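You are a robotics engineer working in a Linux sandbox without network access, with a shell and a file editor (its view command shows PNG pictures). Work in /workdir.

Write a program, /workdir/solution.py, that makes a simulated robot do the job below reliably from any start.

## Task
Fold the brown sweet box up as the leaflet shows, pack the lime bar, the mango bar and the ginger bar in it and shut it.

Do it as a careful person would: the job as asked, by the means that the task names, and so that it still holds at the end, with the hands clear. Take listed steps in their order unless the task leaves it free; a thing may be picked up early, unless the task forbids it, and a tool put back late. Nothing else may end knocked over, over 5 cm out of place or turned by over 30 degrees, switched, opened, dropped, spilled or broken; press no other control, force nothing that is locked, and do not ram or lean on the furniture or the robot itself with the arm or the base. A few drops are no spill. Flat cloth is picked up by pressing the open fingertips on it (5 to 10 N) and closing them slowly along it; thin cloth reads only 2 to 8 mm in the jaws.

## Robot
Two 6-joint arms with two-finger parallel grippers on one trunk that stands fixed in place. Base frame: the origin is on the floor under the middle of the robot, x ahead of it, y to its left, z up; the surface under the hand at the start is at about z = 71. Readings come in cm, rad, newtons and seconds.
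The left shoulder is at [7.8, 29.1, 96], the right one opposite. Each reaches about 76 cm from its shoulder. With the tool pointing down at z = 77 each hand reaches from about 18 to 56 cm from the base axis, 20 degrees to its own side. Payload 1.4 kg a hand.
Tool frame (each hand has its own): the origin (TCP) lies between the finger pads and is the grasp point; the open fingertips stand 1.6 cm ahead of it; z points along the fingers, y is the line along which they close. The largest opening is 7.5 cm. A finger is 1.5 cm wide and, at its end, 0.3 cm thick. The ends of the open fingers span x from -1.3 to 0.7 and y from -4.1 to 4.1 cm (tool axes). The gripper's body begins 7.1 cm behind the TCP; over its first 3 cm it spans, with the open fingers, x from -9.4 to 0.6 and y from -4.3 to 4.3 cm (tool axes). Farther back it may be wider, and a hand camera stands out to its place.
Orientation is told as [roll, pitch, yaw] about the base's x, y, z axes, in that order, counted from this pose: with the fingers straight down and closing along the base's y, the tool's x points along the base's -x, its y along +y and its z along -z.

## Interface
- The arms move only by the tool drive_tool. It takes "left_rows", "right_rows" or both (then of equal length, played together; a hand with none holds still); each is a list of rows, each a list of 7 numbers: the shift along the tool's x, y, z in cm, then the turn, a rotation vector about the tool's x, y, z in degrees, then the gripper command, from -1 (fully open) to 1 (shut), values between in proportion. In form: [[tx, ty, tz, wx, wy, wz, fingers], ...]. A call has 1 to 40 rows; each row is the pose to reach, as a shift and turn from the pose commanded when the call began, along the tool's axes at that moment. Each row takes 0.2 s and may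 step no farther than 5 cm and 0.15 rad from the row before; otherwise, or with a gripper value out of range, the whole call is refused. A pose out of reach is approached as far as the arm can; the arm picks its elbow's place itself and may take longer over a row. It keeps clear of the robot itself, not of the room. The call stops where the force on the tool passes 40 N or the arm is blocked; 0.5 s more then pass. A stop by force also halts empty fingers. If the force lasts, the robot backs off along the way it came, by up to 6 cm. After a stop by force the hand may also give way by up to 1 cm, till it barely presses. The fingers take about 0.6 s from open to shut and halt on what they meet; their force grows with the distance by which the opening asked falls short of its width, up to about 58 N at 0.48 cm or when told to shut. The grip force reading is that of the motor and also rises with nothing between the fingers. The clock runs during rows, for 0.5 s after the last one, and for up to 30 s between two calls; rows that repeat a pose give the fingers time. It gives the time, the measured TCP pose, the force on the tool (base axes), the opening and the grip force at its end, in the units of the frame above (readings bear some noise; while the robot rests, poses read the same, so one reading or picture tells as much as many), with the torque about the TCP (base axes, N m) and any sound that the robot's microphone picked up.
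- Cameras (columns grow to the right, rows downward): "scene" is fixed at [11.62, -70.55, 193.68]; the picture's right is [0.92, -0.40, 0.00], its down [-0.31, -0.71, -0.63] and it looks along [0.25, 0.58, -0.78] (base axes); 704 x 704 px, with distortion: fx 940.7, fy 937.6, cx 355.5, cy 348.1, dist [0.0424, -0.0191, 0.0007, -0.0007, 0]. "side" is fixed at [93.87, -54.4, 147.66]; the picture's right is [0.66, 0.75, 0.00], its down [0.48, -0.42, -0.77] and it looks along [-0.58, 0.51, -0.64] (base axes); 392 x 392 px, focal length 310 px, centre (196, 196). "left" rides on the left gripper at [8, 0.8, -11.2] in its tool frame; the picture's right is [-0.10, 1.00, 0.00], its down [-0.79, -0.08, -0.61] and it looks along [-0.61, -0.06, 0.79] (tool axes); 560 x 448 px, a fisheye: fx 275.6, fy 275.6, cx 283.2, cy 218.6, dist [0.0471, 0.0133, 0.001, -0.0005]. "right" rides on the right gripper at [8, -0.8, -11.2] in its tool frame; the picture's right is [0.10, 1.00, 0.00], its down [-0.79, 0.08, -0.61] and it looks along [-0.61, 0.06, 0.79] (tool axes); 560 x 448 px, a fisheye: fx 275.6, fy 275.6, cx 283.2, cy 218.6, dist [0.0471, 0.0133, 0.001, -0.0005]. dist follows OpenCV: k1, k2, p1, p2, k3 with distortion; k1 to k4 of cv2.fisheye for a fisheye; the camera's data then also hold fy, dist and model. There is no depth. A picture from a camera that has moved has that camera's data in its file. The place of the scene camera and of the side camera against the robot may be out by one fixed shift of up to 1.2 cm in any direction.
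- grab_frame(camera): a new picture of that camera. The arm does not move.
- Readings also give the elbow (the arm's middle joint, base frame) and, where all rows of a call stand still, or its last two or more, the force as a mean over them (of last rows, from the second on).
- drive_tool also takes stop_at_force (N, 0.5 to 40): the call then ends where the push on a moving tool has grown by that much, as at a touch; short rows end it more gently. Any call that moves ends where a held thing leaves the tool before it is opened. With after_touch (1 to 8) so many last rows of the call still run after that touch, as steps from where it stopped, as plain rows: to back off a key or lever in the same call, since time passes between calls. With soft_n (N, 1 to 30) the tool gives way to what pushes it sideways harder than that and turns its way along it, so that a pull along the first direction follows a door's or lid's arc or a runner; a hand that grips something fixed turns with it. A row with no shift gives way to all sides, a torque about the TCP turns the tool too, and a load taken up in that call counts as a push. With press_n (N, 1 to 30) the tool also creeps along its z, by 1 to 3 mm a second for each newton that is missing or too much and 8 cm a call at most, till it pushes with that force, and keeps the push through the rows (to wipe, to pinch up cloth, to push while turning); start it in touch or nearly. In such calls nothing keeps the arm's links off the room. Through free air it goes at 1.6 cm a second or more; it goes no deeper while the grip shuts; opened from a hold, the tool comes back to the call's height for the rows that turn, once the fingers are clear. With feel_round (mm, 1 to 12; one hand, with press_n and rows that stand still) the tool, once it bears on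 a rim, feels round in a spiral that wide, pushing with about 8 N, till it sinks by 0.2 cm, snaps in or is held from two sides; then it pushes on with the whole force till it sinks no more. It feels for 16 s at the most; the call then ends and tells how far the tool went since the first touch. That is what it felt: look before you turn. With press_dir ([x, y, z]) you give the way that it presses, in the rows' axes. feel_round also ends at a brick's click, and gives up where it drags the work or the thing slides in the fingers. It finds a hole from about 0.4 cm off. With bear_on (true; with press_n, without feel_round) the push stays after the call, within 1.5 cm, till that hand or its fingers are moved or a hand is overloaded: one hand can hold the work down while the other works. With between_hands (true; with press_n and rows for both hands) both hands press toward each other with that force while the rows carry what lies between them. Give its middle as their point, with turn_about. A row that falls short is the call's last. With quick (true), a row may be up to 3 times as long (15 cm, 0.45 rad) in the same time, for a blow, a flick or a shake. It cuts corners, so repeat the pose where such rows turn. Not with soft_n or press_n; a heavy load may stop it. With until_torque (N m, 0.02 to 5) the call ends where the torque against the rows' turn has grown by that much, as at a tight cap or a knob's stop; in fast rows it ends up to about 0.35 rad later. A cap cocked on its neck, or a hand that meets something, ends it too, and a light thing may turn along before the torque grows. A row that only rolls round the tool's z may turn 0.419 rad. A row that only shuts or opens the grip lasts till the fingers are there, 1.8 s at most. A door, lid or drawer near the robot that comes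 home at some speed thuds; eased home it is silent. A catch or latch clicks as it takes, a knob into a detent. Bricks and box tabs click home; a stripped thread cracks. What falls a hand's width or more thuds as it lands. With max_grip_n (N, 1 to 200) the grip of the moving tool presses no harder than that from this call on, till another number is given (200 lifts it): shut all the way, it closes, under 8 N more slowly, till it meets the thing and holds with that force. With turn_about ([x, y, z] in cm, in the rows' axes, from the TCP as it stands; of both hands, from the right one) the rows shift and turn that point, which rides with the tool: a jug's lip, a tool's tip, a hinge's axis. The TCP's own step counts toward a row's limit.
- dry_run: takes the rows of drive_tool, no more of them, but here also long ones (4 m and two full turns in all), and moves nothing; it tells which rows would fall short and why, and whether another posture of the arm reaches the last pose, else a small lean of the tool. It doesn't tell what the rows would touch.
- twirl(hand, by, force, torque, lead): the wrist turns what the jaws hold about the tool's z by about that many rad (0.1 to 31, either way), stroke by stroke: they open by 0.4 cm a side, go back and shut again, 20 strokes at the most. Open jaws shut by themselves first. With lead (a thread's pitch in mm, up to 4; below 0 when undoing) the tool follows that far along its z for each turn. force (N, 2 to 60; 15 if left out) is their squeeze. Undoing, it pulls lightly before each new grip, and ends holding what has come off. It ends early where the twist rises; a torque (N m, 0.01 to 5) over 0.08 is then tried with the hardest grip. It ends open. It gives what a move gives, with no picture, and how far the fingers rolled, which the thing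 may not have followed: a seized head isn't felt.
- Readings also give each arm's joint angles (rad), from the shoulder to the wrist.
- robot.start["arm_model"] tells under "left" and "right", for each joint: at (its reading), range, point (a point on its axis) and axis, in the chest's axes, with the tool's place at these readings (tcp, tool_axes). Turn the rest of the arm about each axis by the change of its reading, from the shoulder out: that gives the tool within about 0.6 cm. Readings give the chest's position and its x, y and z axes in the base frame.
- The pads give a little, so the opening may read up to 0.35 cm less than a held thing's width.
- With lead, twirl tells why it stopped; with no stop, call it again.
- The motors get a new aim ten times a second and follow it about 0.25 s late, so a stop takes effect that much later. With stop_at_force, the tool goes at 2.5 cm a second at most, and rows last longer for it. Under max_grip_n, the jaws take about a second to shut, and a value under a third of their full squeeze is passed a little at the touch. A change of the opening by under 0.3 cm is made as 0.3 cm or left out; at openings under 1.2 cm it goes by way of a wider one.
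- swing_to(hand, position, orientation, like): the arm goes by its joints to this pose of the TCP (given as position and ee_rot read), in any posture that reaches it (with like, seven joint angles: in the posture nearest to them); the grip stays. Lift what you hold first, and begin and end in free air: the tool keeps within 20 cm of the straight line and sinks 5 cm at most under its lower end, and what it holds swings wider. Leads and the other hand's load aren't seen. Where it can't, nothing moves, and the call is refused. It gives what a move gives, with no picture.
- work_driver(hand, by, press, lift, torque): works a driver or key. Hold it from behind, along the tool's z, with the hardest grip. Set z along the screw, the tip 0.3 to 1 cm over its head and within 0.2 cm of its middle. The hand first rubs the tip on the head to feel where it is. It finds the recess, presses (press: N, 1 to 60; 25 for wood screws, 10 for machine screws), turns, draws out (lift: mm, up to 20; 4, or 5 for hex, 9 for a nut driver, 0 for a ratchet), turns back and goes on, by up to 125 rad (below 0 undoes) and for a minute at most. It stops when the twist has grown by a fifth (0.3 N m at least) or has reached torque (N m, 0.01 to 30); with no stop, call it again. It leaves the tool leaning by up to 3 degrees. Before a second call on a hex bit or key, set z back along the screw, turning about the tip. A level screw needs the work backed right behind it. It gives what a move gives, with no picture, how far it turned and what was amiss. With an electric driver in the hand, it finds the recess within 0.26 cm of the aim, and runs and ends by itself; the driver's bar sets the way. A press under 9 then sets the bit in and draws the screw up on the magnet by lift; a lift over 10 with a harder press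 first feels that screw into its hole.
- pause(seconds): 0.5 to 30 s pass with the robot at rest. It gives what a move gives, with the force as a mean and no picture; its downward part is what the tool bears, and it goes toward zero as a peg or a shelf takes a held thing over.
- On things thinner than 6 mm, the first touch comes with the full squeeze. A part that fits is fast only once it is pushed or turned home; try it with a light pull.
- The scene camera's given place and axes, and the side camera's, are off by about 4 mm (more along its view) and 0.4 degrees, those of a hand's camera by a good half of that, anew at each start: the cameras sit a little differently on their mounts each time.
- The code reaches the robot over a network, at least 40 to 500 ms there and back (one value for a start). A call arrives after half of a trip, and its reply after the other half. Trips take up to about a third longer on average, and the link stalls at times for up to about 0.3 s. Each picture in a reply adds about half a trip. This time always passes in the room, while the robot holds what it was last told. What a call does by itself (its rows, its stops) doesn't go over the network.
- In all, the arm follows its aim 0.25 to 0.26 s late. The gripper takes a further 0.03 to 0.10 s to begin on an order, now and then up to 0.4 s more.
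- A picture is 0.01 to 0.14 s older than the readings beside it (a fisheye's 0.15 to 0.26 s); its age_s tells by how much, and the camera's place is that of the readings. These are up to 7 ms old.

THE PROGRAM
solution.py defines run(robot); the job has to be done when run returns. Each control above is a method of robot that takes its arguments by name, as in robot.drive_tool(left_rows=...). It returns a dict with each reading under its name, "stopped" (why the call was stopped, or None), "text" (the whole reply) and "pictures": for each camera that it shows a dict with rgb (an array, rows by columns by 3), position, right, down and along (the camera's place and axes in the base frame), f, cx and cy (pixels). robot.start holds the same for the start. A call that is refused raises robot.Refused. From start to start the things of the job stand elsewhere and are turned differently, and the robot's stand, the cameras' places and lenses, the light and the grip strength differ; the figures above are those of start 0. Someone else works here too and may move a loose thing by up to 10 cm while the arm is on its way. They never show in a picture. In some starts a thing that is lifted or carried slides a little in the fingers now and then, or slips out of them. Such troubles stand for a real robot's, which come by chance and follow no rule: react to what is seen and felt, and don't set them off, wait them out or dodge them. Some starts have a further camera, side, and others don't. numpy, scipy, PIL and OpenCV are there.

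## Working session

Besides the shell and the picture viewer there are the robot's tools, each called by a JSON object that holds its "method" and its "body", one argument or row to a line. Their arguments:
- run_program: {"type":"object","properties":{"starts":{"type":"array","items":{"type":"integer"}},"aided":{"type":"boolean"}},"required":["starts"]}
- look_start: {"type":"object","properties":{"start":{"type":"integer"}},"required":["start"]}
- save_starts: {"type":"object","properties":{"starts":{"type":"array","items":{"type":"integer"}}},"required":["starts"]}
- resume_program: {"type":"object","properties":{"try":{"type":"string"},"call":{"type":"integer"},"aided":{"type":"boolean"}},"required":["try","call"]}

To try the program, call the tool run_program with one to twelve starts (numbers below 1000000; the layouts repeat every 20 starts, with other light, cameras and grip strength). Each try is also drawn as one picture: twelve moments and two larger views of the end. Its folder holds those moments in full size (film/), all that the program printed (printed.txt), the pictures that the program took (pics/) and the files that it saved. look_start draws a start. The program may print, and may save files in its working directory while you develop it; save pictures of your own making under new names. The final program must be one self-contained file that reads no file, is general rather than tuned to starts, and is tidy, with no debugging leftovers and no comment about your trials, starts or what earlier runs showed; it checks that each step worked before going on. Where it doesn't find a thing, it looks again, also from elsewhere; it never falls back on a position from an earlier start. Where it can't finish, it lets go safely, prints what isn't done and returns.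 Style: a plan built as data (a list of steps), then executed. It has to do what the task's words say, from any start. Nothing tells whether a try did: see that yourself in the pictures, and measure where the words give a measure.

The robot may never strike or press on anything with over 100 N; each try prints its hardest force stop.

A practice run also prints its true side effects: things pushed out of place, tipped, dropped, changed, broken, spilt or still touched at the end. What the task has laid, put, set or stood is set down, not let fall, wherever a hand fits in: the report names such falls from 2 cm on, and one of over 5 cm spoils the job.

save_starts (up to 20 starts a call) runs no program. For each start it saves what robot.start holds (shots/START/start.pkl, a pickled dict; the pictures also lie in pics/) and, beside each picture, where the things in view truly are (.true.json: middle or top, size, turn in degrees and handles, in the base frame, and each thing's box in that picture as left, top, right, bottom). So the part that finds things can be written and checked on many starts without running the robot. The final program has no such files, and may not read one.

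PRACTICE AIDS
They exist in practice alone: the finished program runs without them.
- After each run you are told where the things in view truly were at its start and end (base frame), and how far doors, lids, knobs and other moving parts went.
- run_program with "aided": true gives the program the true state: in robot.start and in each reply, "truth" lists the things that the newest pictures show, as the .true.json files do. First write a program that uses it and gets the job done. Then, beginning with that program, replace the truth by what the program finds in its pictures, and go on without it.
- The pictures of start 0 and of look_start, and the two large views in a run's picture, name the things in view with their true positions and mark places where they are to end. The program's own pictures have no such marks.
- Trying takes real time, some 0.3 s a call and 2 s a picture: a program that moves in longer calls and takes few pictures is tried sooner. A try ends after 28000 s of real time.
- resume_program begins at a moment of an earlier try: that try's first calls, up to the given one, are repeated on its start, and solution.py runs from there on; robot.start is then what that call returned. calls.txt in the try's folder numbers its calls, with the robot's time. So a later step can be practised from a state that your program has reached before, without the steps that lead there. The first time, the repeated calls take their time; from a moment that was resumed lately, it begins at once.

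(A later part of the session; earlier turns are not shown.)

```bash
cd /workdir; cat src/a_geo.py src/b_arm.py src/c_box.py src/e_world.py
```

```text
"""Folds a mailer box from its flat blank, packs three bars and shuts it.

Lengths are in cm, forces in N, and angles in degrees unless they are joint angles.
"""
import re
from collections import namedtuple
from contextlib import suppress

import cv2
import numpy as np
from scipy.optimize import least_squares
from scipy.spatial.transform import Rotation

HANDS = ('left', 'right')
OTHER = {'left': 'right', 'right': 'left'}
EX, EY, EZ = np.eye(3)
DOWN = np.diag([-1.0, 1.0, -1.0])


class Failed(Exception):
    """A step cannot be finished."""


# ---------------------------------------------------------------- geometry

def unit(v):
    v = np.asarray(v, float)
    return v / (np.linalg.norm(v, axis=-1, keepdims=True) + 1e-12)


def cross(a, b):
    a, b = np.asarray(a, float), np.asarray(b, float)
    return a[..., [1, 2, 0]] * b[..., [2, 0, 1]] - a[..., [2, 0, 1]] * b[..., [1, 2, 0]]


def exp_rot(v):
    angle = np.sqrt(v[0] ** 2 + v[1] ** 2 + v[2] ** 2) + 1e-12
    x, y, z = v[0] / angle, v[1] / angle, v[2] / angle
    k = np.array([[0, -z, y], [z, 0, -x], [-y, x, 0]])
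    return np.eye(3) + np.sin(angle) * k + (1 - np.cos(angle)) * k @ k


def log_rot(R):
    return Rotation.from_matrix(R).as_rotvec()


def turn(axis, degrees):
    return exp_rot(np.asarray(axis, float) * np.radians(degrees))


def sin(degrees):
    return np.sin(np.radians(degrees))


def cos(degrees):
    return np.cos(np.radians(degrees))


def heading(v):
    return np.degrees(np.arctan2(v[1], v[0]))


def wrap(degrees):
    return (degrees + 180) % 360 - 180


def frame(z, y):
    """Tool axes with the fingers along z, closing along y."""
    z = unit(z)
    y = unit(np.asarray(y, float) - z * (np.asarray(y, float) @ z))
    return np.column_stack([cross(y, z), y, z])


def leaning(azimuth, tilt, roll):
    """Tool axes with the fingers tilted from straight down toward an azimuth, then rolled."""
    return turn(EZ, azimuth) @ turn(EY, -tilt) @ DOWN @ turn(EZ, roll)


# ---------------------------------------------------------------- the arms

TIP = 1.6
OPEN = 7.5
JOINTS = [0, 1, 3, 4, 5, 6]
WRIST_STOP = 1.44
MOST_BEND = 9.8, 0.31
STIFFNESS = np.array([80, 80, 80, 10, 10, 10.0])
FRICTION = np.radians([0.08, 0.42, 0.3, 0.2, 0.11, 0.11])
SAG = np.radians([0, 0, 0.2, -0.05, 0, 0])
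HAND_POINTS = np.array([(x, y, z) for x, z in ((0, 0), (-9.4, -8.7), (1, -8.7)) for y in (-4.3, 4.3)] + [(9.5, 0, -12.5)])
HAND_BALLS = np.array([(-0.5, 0, -1.5, 1.5), (-2.5, 0, -5.5, 3.2), (-1.5, 0, -10.5, 4.5), (-7, 0, -10.5, 4.5),
                       (4, 0, -12.5, 2), (8, 0, -12.7, 2.2), (-4.45, 0, -14.5, 3.8), (-4.45, 0, -18.2, 3.8)])
LINK_MASSES = np.array([1.47, 0.98, 0.47, 0.4, 0.7])


def off_body(balls):
    """How far the balls of a hand and its wrist stay ahead of the robot's own beam."""
    return (balls[:10, 0] - balls[:10, 3]).min() - 14


class Way:
    """A pose of the fingertips, with the opening and the force that they shall exert at a point."""

    def __init__(self, tip, R, gap, force=(0, 0, 0), at=None, straight=True):
        self.tip, self.R, self.gap = np.asarray(tip, float), R, gap
        self.force, self.straight = np.asarray(force, float), straight
        self.at = self.tip if at is None else np.asarray(at, float)

    def moved(self, shift=(0, 0, 0), gap=None, force=None):
        return Way(self.tip + shift, self.R, self.gap if gap is None else gap,
                   self.force if force is None else force, self.at + shift)

    def clearance(self, points):
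        """How far points stay from the fingers and the gripper's body."""
        x, y, z = ((points - self.tip) @ self.R).T
        finger = np.max([z, x - 0.6, 0.7 * (z - x - 0.8), np.abs(y) - self.gap / 2 - 0.3 + 0.23 * z,
                         self.gap / 2 - np.abs(y)], 0)
        body = np.max([z + 8.7, x - 1, -x - 9.4, np.abs(y) - 5], 0)
        return np.minimum(finger, body).min(initial=10)

    def wrench(self):
        return np.r_[self.force, cross(self.at - self.tip, self.force)]


class Arm:
    """Kinematics of one arm. Its errors: 6 joint offsets, 6 of the camera's mount, 4 joints' flex, 3 of its foot."""

    SPREAD = np.r_[0.015, 0.02, 0.02, 0.04, 0.04, 0.04, [0.2] * 3, [0.003] * 3, 0.0007, 0.0007, 0.003, 0.003, 1, 1, 0.5]

    def __init__(self, start, name):
        model, chest = start['arm_model'][name], np.array(start['chest axes']).T
        self.name = name
        self.zero, self.range = np.array(model['at'])[JOINTS], np.array(model['range'])[JOINTS]
        self.points = np.array(model['point'])[JOINTS] @ chest.T + start['chest position']
        self.axes = unit(np.array(model['axis'])[JOINTS] @ chest.T)
        tcp, self.R0 = self.pose_in(start)
        self.tip0 = tcp + TIP * self.R0[:, 2]
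        camera = start['pictures'][name]
        u, _, v = np.linalg.svd(np.column_stack([camera['right'], camera['down'], camera['along']]))
        self.mount = self.R0.T @ u @ v, self.R0.T @ (camera['position'] - self.tip0)
        self.errors = np.r_[np.zeros(12), 0.001, 0.001, 0.008, 0.008, np.zeros(3)]
        self.load = np.zeros(6)
        self.read(start)
        self.command, self.aim, self.gap = self.q.copy(), self.q.copy(), OPEN
        self.drag, self.adrift, self.carried = np.zeros(6), False, None

    def pose_in(self, reply):
        R = Rotation.from_euler('xyz', reply[self.name + '_ee_rot']).as_matrix() @ DOWN
        return np.array(reply[self.name + '_position'], float), R

    def read(self, reply):
        if self.name + '_position' in reply:
            tcp, R = self.pose_in(reply)
            self.q = self.solve(tcp + TIP * R[:, 2], R, np.array(reply[self.name + '_joint angles'])[JOINTS], 1)[0]
            self.opening, self.grip = reply[self.name + '_finger_gap'], reply[self.name + '_gripper_force']

    def anchor(self):
        """After a stop the robot takes the measured pose for its command."""
        self.command, self.aim, self.load, self.adrift = self.q.copy(), self.q.copy(), np.zeros(6), True

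    def chain(self, q):
        """The fingertips' place, the tool's axes, and a point and the axis of each joint."""
        R, t, points, axes = np.eye(3), np.zeros(3), [], []
        for point, axis, angle in zip(self.points, self.axes, q - self.zero):
            points.append(R @ point + t)
            axes.append(R @ axis)
            Q = exp_rot(axis * angle)
            R, t = R @ Q, t + R @ (point - Q @ point)
        return R @ self.tip0 + t, R @ self.R0, np.array(points), np.array(axes)

    def jacobian(self, q):
        tip, _, points, axes = self.chain(q)
        return np.vstack([cross(axes, tip - points).T, axes.T])

    def solve(self, tip, R, q, slack=0.0):
        """Joint angles for a pose, near the given ones, and by how much they miss it."""
        for _ in range(40):
            here, axes_here, points, axes = self.chain(q)
            miss = np.r_[tip - here, 20 * log_rot(R @ axes_here.T)]
            if np.abs(miss).max() < 0.003:
                break
            J = np.vstack([cross(axes, here - points).T, 20 * axes.T])
            step = np.linalg.solve(J.T @ J + 0.3 * np.eye(6), J.T @ miss)
            step *= min(1, 0.4 / (np.abs(step).max() + 1e-9))
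            q = np.clip(q + step, self.range[:, 0] - slack, self.range[:, 1] + slack)
        return q, np.linalg.norm(miss)

    def weight(self, q):
        """The torques of the links' weight."""
        tip, R, points, axes = self.chain(q)
        middles = np.vstack([(points[1:5] + points[2:]) / 2, points[5] + 0.27 * (tip - points[5]) - 1.5 * R[:, 0]])
        moments = cross(middles[None] - points[:, None], -0.0981 * EZ) * LINK_MASSES[:, None]
        carried = np.arange(1, 6)[None] >= np.arange(6)[:, None]
        return ((moments * carried[..., None]).sum(1) * axes).sum(1)

    def offset(self, q, load, errors=None):
        """What the joints truly stand beyond their readings."""
        errors = self.errors if errors is None else errors
        return errors[:6] + np.r_[0, errors[12:16], 0] * (self.weight(q) - load)

    def pose(self, errors=None):
        """Where the fingertips truly are, and the tool's true axes."""
        errors = self.errors if errors is None else errors
        tip, R = self.chain(self.q + self.offset(self.q, self.load, errors))[:2]
        return tip + errors[16:], R

    def aimed(self):
        """The true joint angles that the arm was last sent to, and their pose."""
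        true = self.aim + self.offset(self.aim, self.load)
        tip, R = self.chain(true)[:2]
        return true, tip + self.errors[16:], R

    def camera(self, errors):
        tip, R = self.pose(errors)
        return R @ exp_rot(errors[9:12]) @ self.mount[0], tip + R @ (self.mount[1] + errors[6:9])

    def parts(self):
        """Points round each finger, the gripper's body, its load, the wrist and the forearm, as they truly stand."""
        tip, R = self.pose()
        half = self.opening / 2
        parts = [[(x, sign * y, -h) for h in np.linspace(0, 8.7, 4) for x in (0.6, -0.8 - h) for y in (half, half + 0.3 + 0.23 * h)]
                 for sign in (-1, 1)]
        parts.append([(x, y, z) for x in (-9.4, -4, 0.8) for y in np.linspace(-5, 5, 5) for z in (-8.7, -12, -15, -19)])
        parts += [self.carried] if self.carried is not None else []
        corners = unit([(x, y, z) for x in (-1, 0, 1) for y in (-1, 0, 1) for z in (-1, 0, 1)])
        wrist = [ball[:3] + ball[3] * corners for ball in self.balls(self.q + self.offset(self.q, self.load))[7:]]
        return [np.array(part) @ R.T + tip for part in parts] + wrist

    def plan(self, way, seed):
        """For a way: the true joint angles, the readings to expect, the torques to exert, and the miss."""
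        true, miss = self.solve(way.tip - self.errors[16:], way.R, seed, 0.15)
        J = self.jacobian(true)
        load = 0.01 * J.T @ way.wrench()
        bent = J @ (load / STIFFNESS)
        load /= max(1, np.linalg.norm(bent[:3]) / MOST_BEND[0], np.linalg.norm(bent[3:]) / MOST_BEND[1])
        return true, true - self.offset(true, load), load, miss

    def within_reach(self, way):
        """A way, shifted or made more upright as far as the joints and the robot's body need it."""
        for _ in range(12):
            true, aim, _, miss = self.plan(way, self.seed(way.tip))
            if true[2] < 0.45:
                way = way.moved(1.5 * unit((self.points[0] - way.tip) * (1, 1, 0)))
            elif miss > 0.1 or true[3] > WRIST_STOP or np.minimum(aim - self.range[:, 0], self.range[:, 1] - aim)[:5].min() < 0.02:
                way = Way(way.tip, exp_rot(0.12 * cross(way.R[:, 2], -EZ)) @ way.R, way.gap)
            elif off_body(self.balls(true)) < 1:
                way = way.moved(EX)
            else:
                break
        return way

    def balls(self, *postures):
        """The middles and radii of balls that fill the hand, the wrist and the forearm."""
        rows = []
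        for q in postures:
            tip, R, points, _ = self.chain(q)
            hand = HAND_BALLS[:, :3] @ R.T + tip
            forearm = points[3] + np.linspace(0, 1, 6)[:, None] * (points[2] - points[3])
            middles = np.vstack([hand, points[4] + 0.5 * (points[4] - hand[-1]), forearm])
            rows.append(np.column_stack([middles + self.errors[16:], np.r_[HAND_BALLS[:, 3], [4] * 7]]))
        return np.vstack(rows)

    def room(self, ways=None):
        """The balls that the arm and its command take up, now or along some ways."""
        if ways is None:
            return self.balls(self.aimed()[0], self.command)
        plans = [self.plan(way, self.seed(way.tip)) for way in ways]
        return self.balls(*(q for true, aim, load, _ in plans for q in (true, aim + load / STIFFNESS)))

    def margin(self, ways, other):
        """How far the joints stay from their stops, and the arm from the other's balls; below 0 where they do not."""
        least = np.inf
        q = self.seed(ways[0].tip)
        for way in ways:
            q, aim, load, miss = self.plan(way, q)
            command = aim + load / STIFFNESS
            room = np.minimum(np.minimum(aim, command) - self.range[:, 0], self.range[:, 1] - np.maximum(aim, command))
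            balls = self.balls(q, command)
            apart = np.linalg.norm(balls[:, None, :3] - other[:, :3], axis=2) - balls[:, None, 3] - other[:, 3]
            least = min(least, room.min() - miss, WRIST_STOP - q[3], (min(aim[2], command[2]) - 0.35) / 2,
                        off_body(balls) / 40, (apart.min() - 1.0) / 25)
            if least < -0.1:
                break
        return least

    def seed(self, tip):
        """Joint angles with the tool straight down and the arm heading for a point."""
        swing = np.radians(heading(tip - self.points[0])) * self.axes[0, 2]
        return np.array([swing, 0.5, 1.45, 1.2, np.pi / 2, 0])


# ---------------------------------------------------------------- the blank
# Box frame: the origin is the middle of the base, in the middle of the card; y runs toward the lid.

HALF_CARD = 0.15


def mirrored(points):
    return [(-x, y) for x, y in points[::-1]]


def symmetric(half):
    return half + mirrored(half)


def make_panels():
    """Name: (parent, point on the crease, way out from the crease, outline), all as they lie flat."""
    panels = {'base': (None, (0, 0), (1, 0), symmetric([(8.15, -7.15), (8.15, 7.15)]))}
    for side, sign in (('left', -1), ('right', 1)):
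        def outline(points):
            return points if sign > 0 else mirrored(points)
        panels[side + ' side'] = ('base', (sign * 8.15, 0), (sign, 0),
                                  outline([(8.15, -6.85), (12.88, -6.85), (12.88, 6.85), (8.15, 6.85)]))
        panels[side + ' front ear'] = (side + ' side', (sign * 10.55, -6.85), (0, -1), outline(
            [(8.42, -6.85), (8.42, -13.0), (11.8, -13.0), (12.7, -11.0), (12.7, -6.85)]))
        panels[side + ' back ear'] = (side + ' side', (sign * 10.55, 6.85), (0, 1), outline(
            [(12.7, 6.85), (12.7, 10.3), (11.8, 12.2), (8.42, 12.2), (8.42, 6.85)]))
    panels['front wall'] = ('base', (0, -7.15), (0, -1), symmetric([(8.25, -11.85), (8.25, -7.15)]))
    panels['wall top'] = ('front wall', (0, -11.85), (0, -1), symmetric([(7.9, -12.55), (7.9, -11.85)]))
    panels['inner wall'] = ('wall top', (0, -12.55), (0, -1), symmetric(
        [(2.7, -17.2), (2.9, -17.55), (6.0, -17.55), (6.2, -17.2), (7.6, -17.2), (7.87, -12.55)]))
    panels['back wall'] = ('base', (0, 7.15), (0, 1), symmetric([(8.15, 7.15), (8.15, 11.85)]))
    panels['lid'] = ('back wall', (0, 11.85), (0, 1), symmetric([(7.72, 11.85), (7.72, 25.17)]))
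    panels['lid flap'] = ('lid', (0, 25.17), (0, 1), symmetric([(7.2, 25.17), (6.1, 29.1)]))
    wing = [(7.7, 12.5), (8.7, 12.75), (9.7, 13.6), (10.7, 14.9), (11.65, 16.7), (11.65, 23.0), (7.7, 24.5)]
    panels['left lid wing'] = ('lid', (-7.7, 18.55), (-1, 0), mirrored(wing))
    panels['right lid wing'] = ('lid', (7.7, 18.55), (1, 0), wing)
    return panels


class Blank:
    """The panels of the box, their creases and points along their edges."""

    GRID = 0.05
    SLOTS = [[(2.55, -6.85), (2.55, -6.4), (6.3, -6.4), (6.3, -6.85)]]

    def __init__(self):
        panels = make_panels()
        self.names = list(panels)
        self.index = {name: i for i, name in enumerate(self.names)}
        self.parent = np.array([self.index.get(p[0], -1) for p in panels.values()])
        self.pivot = np.array([(*p[1], 0) for p in panels.values()], float)
        self.out = np.array([(*p[2], 0) for p in panels.values()], float)
        self.axis = cross(self.out, EZ)
        self.outline = [np.array([(*v, 0) for v in p[3]], float) for p in panels.values()]
        self.below = np.eye(len(panels), dtype=bool)
        for i in range(1, len(panels)):
            self.below[:, i] |= self.below[:, self.parent[i]]
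        self.map = np.full((1000, 600), -1, np.int8)
        for i, outline in enumerate(self.outline):
            mask = np.zeros(self.map.shape, np.uint8)
            cv2.fillPoly(mask, [np.round(self.cell(outline)).astype(np.int32)], 1)
            self.map[mask > 0] = i
        self.sample_edges()

    def borne_by(self, panel):
        return [name for name, parent in zip(self.names, self.parent) if parent == self.index[panel]]

    def cell(self, flat):
        return (flat[..., :2] + (15, 19)) / self.GRID

    def panel_at(self, flat):
        c = np.clip(np.round(self.cell(flat)), 0, (599, 999)).astype(int)
        return self.map[c[..., 1], c[..., 0]]

    def sample_edges(self):
        rows = []
        loops = list(enumerate(self.outline))
        loops += [(0, np.array([(*v, 0) for v in s])) for s in self.SLOTS + [mirrored(s) for s in self.SLOTS]]
        edge = 0
        for i, loop in loops:
            for a, b in zip(loop, np.roll(loop, -1, 0)):
                length = np.linalg.norm(b - a)
                edge += 1
                if length < 0.9:
                    continue
                count = max(1, int((length - 0.4) / 0.5))
                normal = cross(unit(b - a), EZ)
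                for s in 0.2 + (np.arange(count) + 0.5) / count * (length - 0.4):
                    p = a + s * (b - a) / length
                    beyond = self.panel_at(p + 0.12 * normal)
                    crease = i > 0 and beyond == self.parent[i]
                    if crease or beyond in (-1, i) or self.parent[beyond] != i:
                        rows.append((*p, *normal, i, edge, crease))
        rows = np.array(rows, float)
        self.points, self.normals = rows[:, :3], rows[:, 3:6]
        self.owner, self.edge, self.crease = rows[:, 6].astype(int), rows[:, 7].astype(int), rows[:, 8] > 0

    def fold(self, R0, t0, angles):
        """Rotation and shift of each panel, from where it lies in the flat blank."""
        R, t = [R0], [t0]
        for i in range(1, len(self.names)):
            Q, j = turn(self.axis[i], angles[i]), self.parent[i]
            R.append(R[j] @ Q)
            t.append(t[j] + R[j] @ (self.pivot[i] - Q @ self.pivot[i]))
        return np.array(R), np.array(t)

    def depth(self, R, t, points, skip):
        """How far ahead of each point the ray from the origin to it first meets a panel, and which."""
        eyes = -np.einsum('kji,kj->ki', R, t)[:, None]
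        local = (points[None] - t[:, None]) @ R
        across = eyes[..., 2] - local[..., 2]
        s = (eyes[..., 2] / np.where(np.abs(across) < 1e-6, 1e-6, across)).clip(-1, 9)
        number = np.arange(len(R))[:, None]
        hit = (self.panel_at(eyes + s[..., None] * (local - eyes)) == number) & (s > 0) & (number != skip)
        ahead = np.where(hit, (1 - s) * np.linalg.norm(points, axis=1), -np.inf)
        return ahead.max(0), ahead.argmax(0)


BLANK = Blank()

# The flaps that are raised from the table: length, length of the crease, and half span and middle of the edge's grip.
FLAPS = {
    'left side': (4.73, 13.7, 2.5, 0),
    'right side': (4.73, 13.7, 2.5, 0),
    'inner wall': (4.65, 15.7, 1.2, 0),
    'left lid wing': (3.95, 12, 1.6, 0.8),
    'right lid wing': (3.95, 12, 1.6, -0.8),
    'lid flap': (3.93, 14.4, 2.5, 0),
}


# ---------------------------------------------------------------- what is known of the box and the arms

class World:
    """A Kalman filter over the box's place (x, y, z, yaw), its creases and the errors of both arms."""

    CREASES = slice(4, 18)
    ERRORS = {'left': slice(18, 37), 'right': slice(37, 56)}

    def __init__(self, arms):
        self.arms = arms
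        self.x = np.r_[46, 14, 72.5, 0, np.zeros(14), arms['left'].errors, arms['right'].errors]
        self.P = np.diag(np.r_[10, 10, 1, 0.5, [0.004] * 14, Arm.SPREAD, Arm.SPREAD] ** 2)
        self.placed, self.locked = False, np.zeros(14, bool)

    @property
    def origin(self):
        return self.x[:3]

    @property
    def yaw(self):
        return np.degrees(self.x[3])

    @property
    def axes(self):
        return turn(EZ, self.yaw)

    def at(self, x, y, z):
        return self.origin + self.axes @ (x, y, z)

    def local(self, point):
        return (point - self.origin) @ self.axes

    def angle(self, panel):
        return np.degrees(self.x[3 + BLANK.index[panel]])

    def doubt(self, panel):
        k = 3 + BLANK.index[panel]
        return np.degrees(np.sqrt(self.P[k, k]))

    def beyond(self, panel, angle):
        """Whether a crease is known to stand at an angle at least."""
        return self.angle(panel) >= angle and self.doubt(panel) < 6

    def panels(self, changed=()):
        angles = np.r_[0, np.degrees(self.x[self.CREASES])]
        for panel, angle in dict(changed).items():
            angles[BLANK.index[panel]] = angle
        return BLANK.fold(self.axes, self.origin, angles)

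    def spot(self, panel, out, along=0.0, changed=()):
        """A point in a panel, counted from the middle of its crease, with the way out there and the inner normal."""
        i = BLANK.index[panel]
        R, t = (part[i] for part in self.panels(changed))
        return R @ (BLANK.pivot[i] + out * BLANK.out[i] + along * BLANK.axis[i]) + t, R @ BLANK.out[i], R[:, 2]

    def rims(self, without=()):
        """Points on the edges of the panels that stand up from the table."""
        R, t = self.panels()
        points = np.einsum('nij,nj->ni', R[BLANK.owner], BLANK.points) + t[BLANK.owner]
        return points[(points[:, 2] > self.origin[2] + 1) & ~np.isin(BLANK.owner, [BLANK.index[name] for name in without])]

    def top(self):
        """The height of the box's highest corner."""
        return max((outline @ R.T + t)[:, 2].max() for outline, R, t in zip(BLANK.outline, *self.panels()))

    def reset(self, k, value, spread):
        self.x[k] = value
        self.P[k, :] = self.P[:, k] = 0
        self.P[k, k] = spread ** 2

    def expect(self, panel, angle, spread):
        self.reset(3 + BLANK.index[panel], np.radians(angle), np.radians(spread))

    def lock(self, panel, angle):
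        self.expect(panel, angle, 0.7)
        self.locked[BLANK.index[panel] - 1] = True

    def stir(self, shift=0.3, yaw=1.5, creases=1.0):
        """Allows for what a touch may have done to the box."""
        folded = (np.abs(self.x[self.CREASES]) > 0.1) & ~self.locked
        spread = np.r_[shift, shift, 0.01, np.radians(yaw), np.radians(np.where(folded, creases, 0.1))]
        self.P[:18, :18] += np.diag(spread ** 2)

    def seen_from(self, hand, x):
        """The box's axes, origin and creases in the axes of a hand's camera."""
        R, t = self.arms[hand].camera(x[self.ERRORS[hand]])
        return R.T @ exp_rot(EZ * x[3]), R.T @ (x[:3] - t), np.r_[0, np.degrees(x[self.CREASES])]

    @staticmethod
    def between(a, b):
        return np.r_[(b[1] - a[1]) @ a[0], log_rot(a[0].T @ b[0]), np.radians(b[2] - a[2])[1:]]

    def linear(self, hand, x):
        """What a camera should see, how that depends on the state, and what no state explains."""
        seen, H = self.seen_from(hand, x), np.zeros((20, len(x)))
        H[6:, self.CREASES] = np.eye(14)
        for k in np.r_[0:4, self.ERRORS[hand]]:
            H[:, k] = self.between(seen, self.seen_from(hand, x + 1e-5 * (np.arange(len(x)) == k))) / 1e-5
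        tips = (np.array([0, 0, 14.0]) - seen[1]) @ seen[0]
        lever = np.eye(20)
        lever[:3, 3:6] = cross(tips, np.eye(3)).T
        noise = lever @ np.diag(np.r_[[0.06] * 3, [0.003] * 3, [0.008] * 14] ** 2) @ lever.T
        return seen, H, noise

    def fit(self, hand, view):
        """Finds the box in a view, near where it should be or else far round there."""
        seen, H, noise = self.linear(hand, self.x)
        best = Fit(view, *seen, H @ self.P @ H.T + 4 * noise).solve() if self.placed else None
        if best is not None and best.share > 0.72:
            return best, False
        P = self.P.copy()
        P[:4, :] = P[:, :4] = 0
        P[:4, :4] = np.diag(np.array([0.8, 0.8, 1.0 if not self.placed else 0.15, 0.05]) ** 2)
        spread = H @ P @ H.T + 9 * noise
        guess = Fit(view, *seen, spread)
        fits = [Fit(view, *guess.state(np.r_[x, np.zeros(14)]), spread).solve() for x in guess.places()]
        found = max(fits, key=lambda fit: fit.merit)
        if best is None:
            return found, True
        apart = np.linalg.norm(self.between(best.state(), found.state())[:6] * (1, 1, 1, 10, 10, 10))
        return (found, True) if found.merit > best.merit + (4 if apart > 1 else 12) else (best, False)

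    def view(self, hand, picture):
        R, t = self.arms[hand].camera(self.x[self.ERRORS[hand]])
        return View(picture, [(part - t) @ R for arm in self.arms.values() for part in arm.parts()])

    def update(self, hand, view):
        """Learns from a view. Tells whether the box was seen in it."""
        fit, moved = self.fit(hand, view)
        if fit.share < (0.62 if moved else 0.5) or fit.seen < 25 or moved and fit.merit < 30:
            return False
        if moved:
            for k, spread in ((0, 10), (1, 10), (3, 0.5)):
                self.reset(k, self.x[k], spread)
        x, prior = self.x.copy(), np.linalg.inv(self.P)
        for _ in range(4 if moved else 2):
            seen, H, noise = self.linear(hand, x)
            information = np.linalg.solve(np.eye(20) + fit.information @ noise, fit.information)
            P = np.linalg.inv(prior + H.T @ information @ H)
            x = x + P @ (H.T @ information @ self.between(seen, fit.state()) + prior @ (self.x - x))
        self.x, self.P, self.placed = x, (P + P.T) / 2, True
        for name, arm in self.arms.items():
            arm.errors = x[self.ERRORS[name]].copy()
        return True
```

```bash
cd /workdir; cat src/k_ears.py src/l_front.py
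```

```text
# ---------------------------------------------------------------- pushing with one hand while the other holds

FINGERS = np.array([(x, y, -h) for h in np.arange(0, 8.1, 0.5) for x in (0.6, -0.8 - h) for y in (-0.3 - 0.23 * h, 0.3 + 0.23 * h)])


def hold_down(rig, hand, y, azimuth, tilt, roll, force):
    """Presses the shut fingers on the middle line of the base, tilted toward an azimuth of the box, and leaves them there."""
    world = rig.world

    def plan():
        point, rims, options = world.at(0, y, HALF_CARD), world.rims(), []
        for more_azimuth in (0, -8, 8, -16, 16, -24, 24):
            for more_tilt in (0, -5, -10):
                R = leaning(world.yaw + azimuth + more_azimuth, tilt + more_tilt, roll)
                way = Way(point - min(FINGERS[:4] @ R.T, key=lambda corner: corner[2]), R, 0, at=point)
                ways = [way.moved(7 * EZ), way.moved(EZ), way.moved(-0.3 * EZ), way.moved(force=-force / 2 * EZ),
                        way.moved(force=-force * EZ)]
                if way.clearance(rims) > 0.6:
                    options.append((ways[::4], -0.002 * abs(more_azimuth) - 0.006 * abs(more_tilt), ways))
        return [rig.choose(hand, options, 'the base')]

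    ways, = rig.approach(hand, plan)
    rig.move(hand, ways[:2], max_grip_n=10)
    for share in (1, 0.75, 0.55):
        pressing = [way.moved(force=share * way.force) for way in ways[2:]]
        if rig.move(hand, pressing, speed=0.8):
            rig.holds[hand] = pressing[-1]
            where(rig, hand, 'hold')  # DEV
            return
    raise Failed(f'the {hand} hand cannot hold the box down')


def plan_ear(rig, hand, ear, goal):
    """Ways that bring the shut fingers down behind an ear, push it round and let it go."""
    world, start, side = rig.world, rig.world.angle(ear), ear.split()[0] + ' side'
    radius, top = (4.6 if 'front' in ear else 3.9), world.origin[2] + 4.6
    toward = heading(world.spot(ear, 0)[0] - rig.arms[hand].points[0])
    rims, behind = world.rims([ear]), start - 14 if start > 25 else min(start - 14, -36)

    def pushing(R, angle, force=0.0, heights=(1.8, 2.8, 1.5)):
        point, _, normal = world.spot(ear, radius, changed={ear: angle})
        rise = radius * sin(max(angle, 0)) * max(0, cos(world.angle(side)))
        tip = np.r_[point[:2], world.origin[2] + rise + np.interp(angle, (0, 90, goal), heights)]
        fingers = tip + FINGERS @ R.T
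        height = top + 6 * sin(max(angle, 0)) * cos(world.angle(side))
        reach = ((fingers[fingers[:, 2] < height] - point) @ normal).max() + HALF_CARD
        flat = unit(normal * (1, 1, 0))
        return Way(tip - reach * flat / (flat @ normal), R, 0, force * flat, point), reach

    options = []
    for tilt in (0, 12, 22, 32):
        for roll in range(-105, 106, 15):
            R = leaning(toward, tilt, roll)
            ways, reaches = zip(*(pushing(R, angle) for angle in np.linspace(behind, goal, 5)))
            if min(way.clearance(rims) for way in ways) > 0.3:
                options.append((ways, -0.08 * reaches[-1] - 0.03 * np.mean(reaches) - 0.002 * tilt, R))
    R = rig.choose(hand, options, 'the ' + ear)
    first = pushing(R, behind)[0]
    push = [pushing(R, angle, np.interp(angle, (start, goal), (0.2, 0.6)))[0] for angle in np.arange(goal, behind + 4, -10)[::-1]]
    back = [pushing(R, angle, heights=(1.0, 1.1, 1.5))[0] for angle in np.linspace(goal - 10, springs_to(goal) - 22, 6)]
    return [first.moved(6 * EZ), first], push, back + [back[-1].moved(6 * EZ)]


def fold_ear(rig, hand, ear):
    world, side, goals = rig.world, ear.split()[0] + ' side', [148]

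    def act(down, push, back):
        rig.move(hand, down, speed=1.5, max_grip_n=10)
        rig.move(hand, push, speed=1.0)
        rig.insist(hand, push[-1], unit(push[-1].force), 3)
        peek(rig, hand)  # DEV
        rig.wait(4)
        rig.move(hand, back, speed=1.2)
        world.stir()
        world.expect(ear, springs_to(goals[-1]), 20)
        world.expect(side, world.angle(side) - 1, 3.5)
        goals.append(goals[-1] + 6)

    rig.achieve(hand, lambda: plan_ear(rig, hand, ear, goals[-1]), act, lambda: world.beyond(ear, 79), f'the {ear} does not stay folded')


# ---------------------------------------------------------------- the front wall

LATCHED = {'front wall': 89.5, 'wall top': 78, 'inner wall': 101, 'left side': 88.7, 'right side': 88.7,
           'left front ear': 89.6, 'right front ear': 89.6}
SPRUNG = {'front wall': 53, 'wall top': 28, 'inner wall': 78, 'left side': 85, 'right side': 85}
# The left hand's push on the ridge and the opening of the right jaws, one after the other.
RIDGE_WORK = [(10, 0), (18, 0), (25, 0), (25, 1.1), (25, 1.4), (25, 0), (28, 1.2), (15, 0), (28, 0), (28, 1.1), (28, 1.8), (28, 0),
              (28, 1.2), (20, 0)]


def brace(rig, hand, push):
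    """Lets the hand that holds the box down lean against a push along the box's y."""
    way = rig.holds[hand]
    rig.move(hand, [way.moved(force=way.force - push * rig.world.axes[:, 1])], speed=1.0)


def facing(world, flip, y, z, tilt, gap=0.0, push=0.0, press=0.0, x=0.0):
    """Fingers that lean toward the lid, the nearer one with its tip at (x, y, z) of the box."""
    closing = world.axes @ (0, cos(tilt), sin(tilt))
    R = frame(world.axes @ (0, sin(tilt), -cos(tilt)), flip * closing)
    return Way(world.at(x, y, z) + gap / 2 * closing, R, gap, world.axes @ (0, push, -press))


def swinging(world, flip, tilt, middle, angle, radius, inward=0.0, onward=0.0):
    """Shut fingers at an angle round a crease of the front, pushing toward it and round it."""
    return facing(world, flip, middle[0] - radius * cos(angle), middle[1] + radius * sin(angle), tilt, 0,
                  inward * cos(angle) + onward * sin(angle), inward * sin(angle) - onward * cos(angle))


def plan_front(rig, strokes, what, tilts=(45, 40, 35)):
    options = [([way for ways in strokes(flip, tilt) for way in ways][::2], -0.004 * abs(tilt - tilts[0]), strokes(flip, tilt))
               for flip in (1, -1) for tilt in tilts]
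    return rig.choose('right', options, what)


def push_inner_wall(rig, down, push, back, rest):
    brace(rig, 'left', 2)
    rig.move('right', down, speed=1.5, max_grip_n=10)
    rig.guide('right', push, 4, speed=0.7)
    where(rig, 'right'); peek(rig, 'right')  # DEV
    rig.wait(4)
    rig.move('right', back, speed=1.2)
    rig.world.stir(0.5)
    rig.world.expect('front wall', rig.world.angle('front wall'), 2)
    rig.world.expect('inner wall', rest, 12)


def raise_inner_wall(rig):
    """Lets the edge of the inner wall ride up the face of the shut fingers, which keeps the front wall down."""
    world = rig.world

    def strokes(flip, tilt):
        def ramp(angle, push=0.0):
            lean = np.interp(angle, (45, 100), (tilt, 0))
            y = -13 - 4.8 * cos(angle) + (4.8 * sin(angle) - 1.1) * sin(lean - 13) / cos(lean - 13)
            return facing(world, flip, y, 1.1, lean, push=push)

        start = world.angle('inner wall')
        down = [facing(world, flip, -18.7, z, tilt) for z in (8, 1.1)]
        push = [ramp(angle, 2) for angle in (36, 48, 60, 74, 88, 100) if angle > start]
        return down, push, [ramp(angle) for angle in (85, 65, 40)] + down[::-1]

    ways = rig.approach('right', lambda: plan_front(rig, strokes, 'the inner wall', (30, 25)), lambda: world.beyond('inner wall', 60))
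    if ways:
        push_inner_wall(rig, *ways, 50)
        rig.look('right')


def crease_inner_wall(rig):
    """Pushes the inner wall up and right over, while the front wall, not yet creased, stays down."""
    world = rig.world

    def strokes(flip, tilt):
        def round_crease(*step):
            return swinging(world, flip, tilt, (-12.55, 0.4), *step)

        start = world.angle('inner wall')
        arc = [(45, 3.6, 0, 1), (62, 3.5, 0, 1.5), (82, 3.3, 0, 2), (105, 3.1, 0.3, 2), (130, 3, 0.3, 2), (150, 3, 0.3, 2)]
        _, y, _ = world.local(world.spot('inner wall', 5.0)[0])
        down = [facing(world, flip, min(y, -13) - 1.5, z, tilt) for z in (8, np.interp(start, (40, 60), (2, 2.8)))]
        back = [round_crease(angle, 3) for angle in (125, 95, 65)] + [facing(world, flip, -17, 9, tilt)]
        return down, [round_crease(*step) for step in arc if step[0] > start - 8], back

    raise_inner_wall(rig)
    rig.achieve('right', lambda: plan_front(rig, strokes, 'the inner wall'), lambda *ways: push_inner_wall(rig, *ways, 85),
                lambda: world.beyond('inner wall', 72), 'the inner wall does not stay folded', 2)


def crease_front_wall(rig):
    """Takes the upright inner wall by its faces and lifts it till the front wall's crease gives."""
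    world = rig.world

    def strokes(flip, tilt):
        def holding(angle, gap, up=0.0):
            lean = tilt - 0.15 * angle
            y, z = -7.15 - 5.4 * cos(angle) - 2.2 * sin(lean), 5.4 * sin(angle) + 2.2 * cos(lean)
            return facing(world, flip, y - gap / 2 * cos(lean), z - gap / 2 * sin(lean), lean, gap, up * sin(angle), -up * cos(angle), -2.5)

        start = world.angle('front wall')
        around = holding(start, 4.0)
        over = around.moved(-6 * around.R[:, 2])
        return [over, around], [holding(angle, 0, np.interp(angle, (start, 20), (0, 3))) for angle in np.linspace(start, 36, 6)]

    def act(down, lift):
        brace(rig, 'left', 0)
        rig.move('right', down, speed=1.5, max_grip_n=20)
        rig.move('right', lift[:1], rest=6)
        rig.move('right', lift, speed=0.5, rest=3)
        rig.insist('right', lift[-1], unit(lift[-1].force), 8)
        where(rig, 'right'); peek(rig, 'right')  # DEV
        rig.wait(4)
        rig.move('right', lift[3:4], speed=0.8)
        rig.move('right', [Way(*rig.arms['right'].pose(), 4.5)], rest=3)
        rig.lift_off('right', 6.5)
        world.stir(0.5)
        world.expect('front wall', 18, 10)
        world.expect('inner wall', 65, 12)

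    rig.achieve('right', lambda: plan_front(rig, strokes, 'the inner wall', (0, 5, 10)), act, lambda: world.beyond('front wall', 11),
                'the front wall does not come up')


def raise_front(rig):
    """Pushes the shut fingers under the corner of the creased front wall and swings it upright."""
    world = rig.world

    def strokes(flip, tilt):
        start = world.angle('front wall')
        arc = [(8, 5.6, 0.5, 0), (15, 5.0, 1.5, 1), (30, 4.8, 1.5, 2), (50, 4.4, 0.5, 2.5), (70, 4.0, 0, 2.5), (86, 3.8, 0, 2.5)]
        push = [swinging(world, flip, tilt, (-7.45, 0), *step) for step in arc if step[0] > start - 22]
        low = world.local(push[0].tip)[2]
        outer = min(world.local(world.spot('inner wall', out)[0])[1] for out in (0, 5))
        down = [facing(world, flip, outer - 1.5, z, tilt) for z in (8, low)]
        return down, push, [facing(world, flip, y, z, tilt) for y, z in ((-9.5, 3), (-13, 3), (-15, 10))]

    def act(down, push, back):
        brace(rig, 'left', 2.5)
        rig.move('right', down, speed=1.5, max_grip_n=10)
        rig.move('right', push, speed=0.7, rest=3)
        where(rig, 'right'); peek(rig, 'right')  # DEV
        rig.wait(4)
        rig.move('right', back, speed=1.2)
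        world.stir(0.5)
        world.expect('front wall', 46, 12)
        world.expect('inner wall', world.angle('inner wall'), 8)

    rig.achieve('right', lambda: plan_front(rig, strokes, 'the front wall'), act, lambda: world.beyond('front wall', 35),
                'the front wall does not stay up')


def roll_front(rig):
    """One finger stands the front wall up while the other rolls the inner wall over the ears; then they pinch them."""
    world = rig.world

    def strokes(flip, tilt):
        def behind(angle, radius, lean, gap, push, press):
            y, z = -7.15 - radius * cos(angle) - 0.15 * sin(angle), radius * sin(angle) - 0.15 * cos(angle)
            return facing(world, flip, y, z, lean, gap, push, press)

        start, outer = world.angle('front wall'), world.local(world.spot('wall top', 0.7)[0])[1]
        low = min(3.2, 4.7 * sin(start) - 0.5)
        first = facing(world, flip, outer - 1.2 - 4.4 * cos(tilt), low, tilt, 4.4)
        up = [facing(world, flip, outer + 0.3, low, tilt, 4.4, 1), behind(70, 3.45, tilt, 4.4, 1.5, 0), behind(83, 3.5, tilt, 4.3, 1.8, 0)]
        roll = [(83, 3.3, tilt, 4.0, 1.5, 2.5), (82, 2.7, tilt, 4.0, 1, 5), (82, 2.0, 38, 3.9, 0.5, 7), (85, 1.9, 28, 3.2, 0.5, 7),
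                (88, 1.8, 17, 2.3, 1, 6), (90, 1.7, 8, 1.6, 1, 4), (90, 1.6, 0, 1.1, 1, 2)]
        return [first.moved(5.5 * EZ), first], up, [behind(*step) for step in roll]

    down, up, roll = rig.approach('right', lambda: plan_front(rig, strokes, 'the inner wall'))
    rig.move('right', down, speed=1.5, max_grip_n=30)
    more = rig.guide('right', up, 4, speed=0.8)
    rig.guide('right', roll, 10, more, speed=0.8, spin=0.06)
    where(rig, 'right', 'rolled'); peek(rig, 'right')  # DEV
    return np.sign(roll[-1].R[:, 1] @ world.axes[:, 1])


def pinch_aside(rig, flip):
    """Slides the pinching fingers along the rolled wall, out of the left hand's way. Gives that pinch, or None if it fails."""
    world, arm = rig.world, rig.arms['right']

    def pinching(x, lean):
        way = facing(world, flip, -7.2, 1.6, -0.12 * lean, 1.1, x=x)
        return Way(way.tip, turn(world.axes[:, 1], -lean) @ way.R, 1.8)

    rig.move('right', [pinching(0, 0)], rest=3, max_grip_n=30)
    rig.guide('right', [pinching(-2, 20), pinching(-3.5, 40)], 4, speed=0.8, spin=0.06)
    rig.move('right', [Way(*arm.pose(), 0)], rest=7)
    where(rig, 'right', 'pinch'); peek(rig, 'right')  # DEV
    pinch = Way(*arm.pose(), 0)
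    height = world.local(pinch.tip)[2]
    return pinch.moved((1.5 - height) * EZ) if 0.65 < arm.opening < 1.5 and height < 3.4 else None


def press_ridge(rig, pinch, y):
    """Presses the rolled wall's ridge down, while the right jaws by turns slide the tabs over their slots and ease off."""
    world, clicks = rig.world, rig.clicks

    def ridge(y, z):
        options = [Way(world.at(5.5, y, z), leaning(world.yaw - 90, tilt, -45), 0) for tilt in (25, 30, 35)]
        return rig.choose('left', [([way], -0.2 * k, way) for k, way in enumerate(options)], 'the top of the front wall')

    rig.travel('left', ridge(-4.5, 8.2))
    rig.look('left')
    rig.guide('left', [ridge(y, 6.7)], 2, speed=0.8)
    rig.look('left')
    way = ridge(y, 5.0)
    aside = rig.guide('left', [way.moved(0.7 * EZ)], 2, speed=0.8) * (1, 1, 0)
    rig.move('left', [way.moved(force=aside - 3 * EZ)], speed=0.8, rest=3)
    for force, gap in RIDGE_WORK:
        rig.holds['left'] = way.moved(force=aside - force * (EZ + 0.04 * world.axes[:, 1]))
        rig.move('left', [rig.holds['left']], speed=0.5)
        rig.move('right', [pinch.moved(gap=gap)], rest=5)
        where(rig, 'left', (force, gap, rig.arms['right'].opening, rig.arms['right'].grip, world.local(rig.arms['right'].pose()[0]))); peek(rig, 'left', 'front wall', 'wall top', 'inner wall')  # DEV
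        if rig.clicks > clicks:
            break
    rig.lift_off('left', 6)
    where(rig, 'right', 'latched'); peek(rig, 'right')  # DEV


def latch_front(rig):
    """Rolls the front wall over the ears till its tabs click home."""
    world, clicks = rig.world, rig.clicks
    if not world.beyond('front wall', 30):
        raise_front(rig)
    pinch = pinch_aside(rig, roll_front(rig))
    if pinch:
        rig.lift_off('left', 6)
        for panel, angle in {**LATCHED, 'wall top': 58, 'inner wall': 121}.items():
            world.expect(panel, angle, 1.5)
        for y in (-6.5, -6.25, -6.75):
            if rig.clicks == clicks:
                world.stir(0.6, 2, 0.5)
                press_ridge(rig, pinch, y)
    if 'left' in rig.holds:
        rig.lift_off('left', 6)
    rig.park('left')
    here = Way(*rig.arms['right'].pose(), 4 if rig.clicks > clicks else OPEN)
    rig.move('right', [here], rest=4)
    rig.move('right', [rig.arms['right'].within_reach(here.moved(7 * EZ))], speed=1.5)
    rig.park('right')
    world.stir(0.6, 2)
    if rig.clicks > clicks:
        for panel, angle in LATCHED.items():
            world.lock(panel, angle)
    else:
        for panel, angle in SPRUNG.items():
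            world.expect(panel, angle, 6)
    rig.survey('left')
    if rig.clicks == clicks:
        rig.suppose('left', [{'front wall': wall, 'wall top': top, 'inner wall': inner}
                             for wall in (15, 35, 52) for top, inner in ((0, 65), (0, 85), (28, 78), (45, 68))], 6)
    if not world.beyond('front wall', 84):
        raise Failed('the tabs of the front wall do not click home')
```

```bash
cd /workdir; cat dev/mk.py; cat dev/x3.py; cat dev/tt.py; ls runs | tail -5; ls runs/074* | head -30; cat dev/st.sh
```

```text
#!/usr/bin/env python3
"""mk.py exp.py [RUNprefix:stepname ...] ; env LIMIT UNTIL"""
import sys,glob,pickle,base64,zlib,os,py_compile
os.chdir('/workdir')
s=''.join(open(f).read() for f in sorted(glob.glob('src/*.py')))
states=[]
for a in sys.argv[2:]:
    run,step=a.split(':')
    for f in glob.glob(f'runs/{run}/dev.pkl') or sorted(glob.glob(f'runs/{run}*/dev.pkl')):
        for n,(name,blob,key) in pickle.load(open(f,'rb'))['snaps'].items():
            if name==step: states.append((n,name,key,base64.b64encode(zlib.compress(blob)).decode())); print(f.split('/')[1],n,name)
s+='UNTIL=%r\n'%os.environ.get('UNTIL')
s+=f'STATES={states!r}\n'+open('dev/harness.py').read()+open(sys.argv[1]).read()+'\n'+open('dev/guard.py').read().replace('LIMIT_S',os.environ.get('LIMIT','600'))
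open('solution.py','w').write(s); py_compile.compile('solution.py',doraise=True)
NAMES='find side side2 iw far far2 surv lbe rbe lfe rfe up lift raise nudge roll rwing lwing flap liftlid back lime mango ginger shut'.split()
assert len(NAMES)==len(PLAN)
def main(rig):
    for k in range(NAMES.index(FROM) if FROM else 0,len(PLAN)):
        snap(rig,NAMES[k])
        if NAMES[k]==UNTIL: return
        if not carry_out(rig,PLAN[k],PLAN[k-1]): print('GAVE UP at',NAMES[k]); return
    clear_hands(rig); snap(rig,'done')
#!/usr/bin/env python3
"""tt.py RUNDIR a b panels : compact truth per drive call, with box pose and tilt"""
import sys,pickle,numpy as np
d=pickle.load(open(f'/workdir/runs/{sys.argv[1]}/dev.pkl','rb')); a,b=int(sys.argv[2]),int(sys.argv[3])
want=sys.argv[4].split(','); last=None; step=int(sys.argv[5]) if len(sys.argv)>5 else 1; i=0
def short(n): return ''.join(w[0] for w in n.split()) if ' ' in n else n
for n,name,k,r in d['log']:
    if not a<=n<=b or name!='drive_tool': continue
    T={short(t['name'].replace('brown sweet box','').strip()):t for t in r.get('truth') or []}
    h=[x[0] for x in k if x.endswith('_rows')]
    s=' '.join(f"{p} {T[p].get('now'):.0f}" if 'now' in T[p] else f"{p} {np.round(T[p]['centre'],1).tolist()}" for p in want if p in T); bx=T.get('')
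    s+=bx and f" box {bx['centre'][0]:.1f} {bx['centre'][1]:.1f} {bx['centre'][2]:.1f} {bx['yaw']} t{bx.get('tilt')}" or ''
    i+=1
    if s!=last and i%step==0: print(n,*h,s,(r.get('stopped') or '')[:40])
    last=s
074_start17
074_start18
074_start5
074_start7
074_start8
runs/074_start1:
calls.txt
dev.pkl
film
film.png
out.txt
pics
printed.txt
solution.py

runs/074_start10:
calls.txt
dev.pkl
film
film.png
out.txt
pics
printed.txt
solution.py

runs/074_start12:
calls.txt
dev.pkl
film
film.png
out.txt
pics
printed.txt
solution.py

#!/bin/bash
# st.sh RUNDIR [from step] [to step] : compact stroke log
python3 - "$@" <<'EOP'
import sys,re
L=open(f'/workdir/runs/{sys.argv[1]}/out.txt').read().splitlines()
a=sys.argv[2] if len(sys.argv)>2 else None; b=sys.argv[3] if len(sys.argv)>3 else None; on=a is None; o=''
for l in L:
    if l.startswith('=='):
        n=l.split()[1]
        if n==a: on=True
        elif on and a and (b is None or n==b): break
        if on: o+='\n'+l+'\n'
        continue
    if not on: continue
    l=l.strip()
    m=re.match(r'#(\d+) ([\d.-]+) tilt ([\d.-]+) in ([\d.-]+) gap ([\d.]+) G ([\d.]+) a (\S+)',l)
    if m: o+=f' [{float(m[2]):.3g} t{float(m[3]):.0f} i{float(m[4]):.1f} g{float(m[5]):.1f} G{float(m[6]):.0f} a{m[7].split(".")[0]}]'; continue
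    m=re.match(r'touch (\S+) (\S+)',l)
    if m: o+=f' T{float(m[1]):.1f}/{float(m[2]):.1f}'; continue
    m=re.match(r'#(\d+) ([lr]) (.*?)([\d.]+)/(\d+) box (\S+ \S+ \S+)( err\([^)]*\))?(.*)',l)
    if m:
        if m[3] or m[8]: o+=f' #{m[1]}{m[2]} {m[3]}({m[6]}){m[8]}\n'
        else: o+=f' {m[2]}.'
        continue
    l=re.sub(r' z \[[^]]*\]| dq \[[^]]*\]|\'|stopped in |the ','',l); l=re.sub(r'\s+',' ',l).replace('[ ','[')
    l=re.sub(r'row \d+ \((\w)\w+ hand\): held thing left tool',r'\1-left',l).replace('force on tool passed its limit at 40 N (readings are from after stop)','40N')
    o+=' '+l[:110]+('\n' if 'true' in l else '')
print(o)
EOP
```

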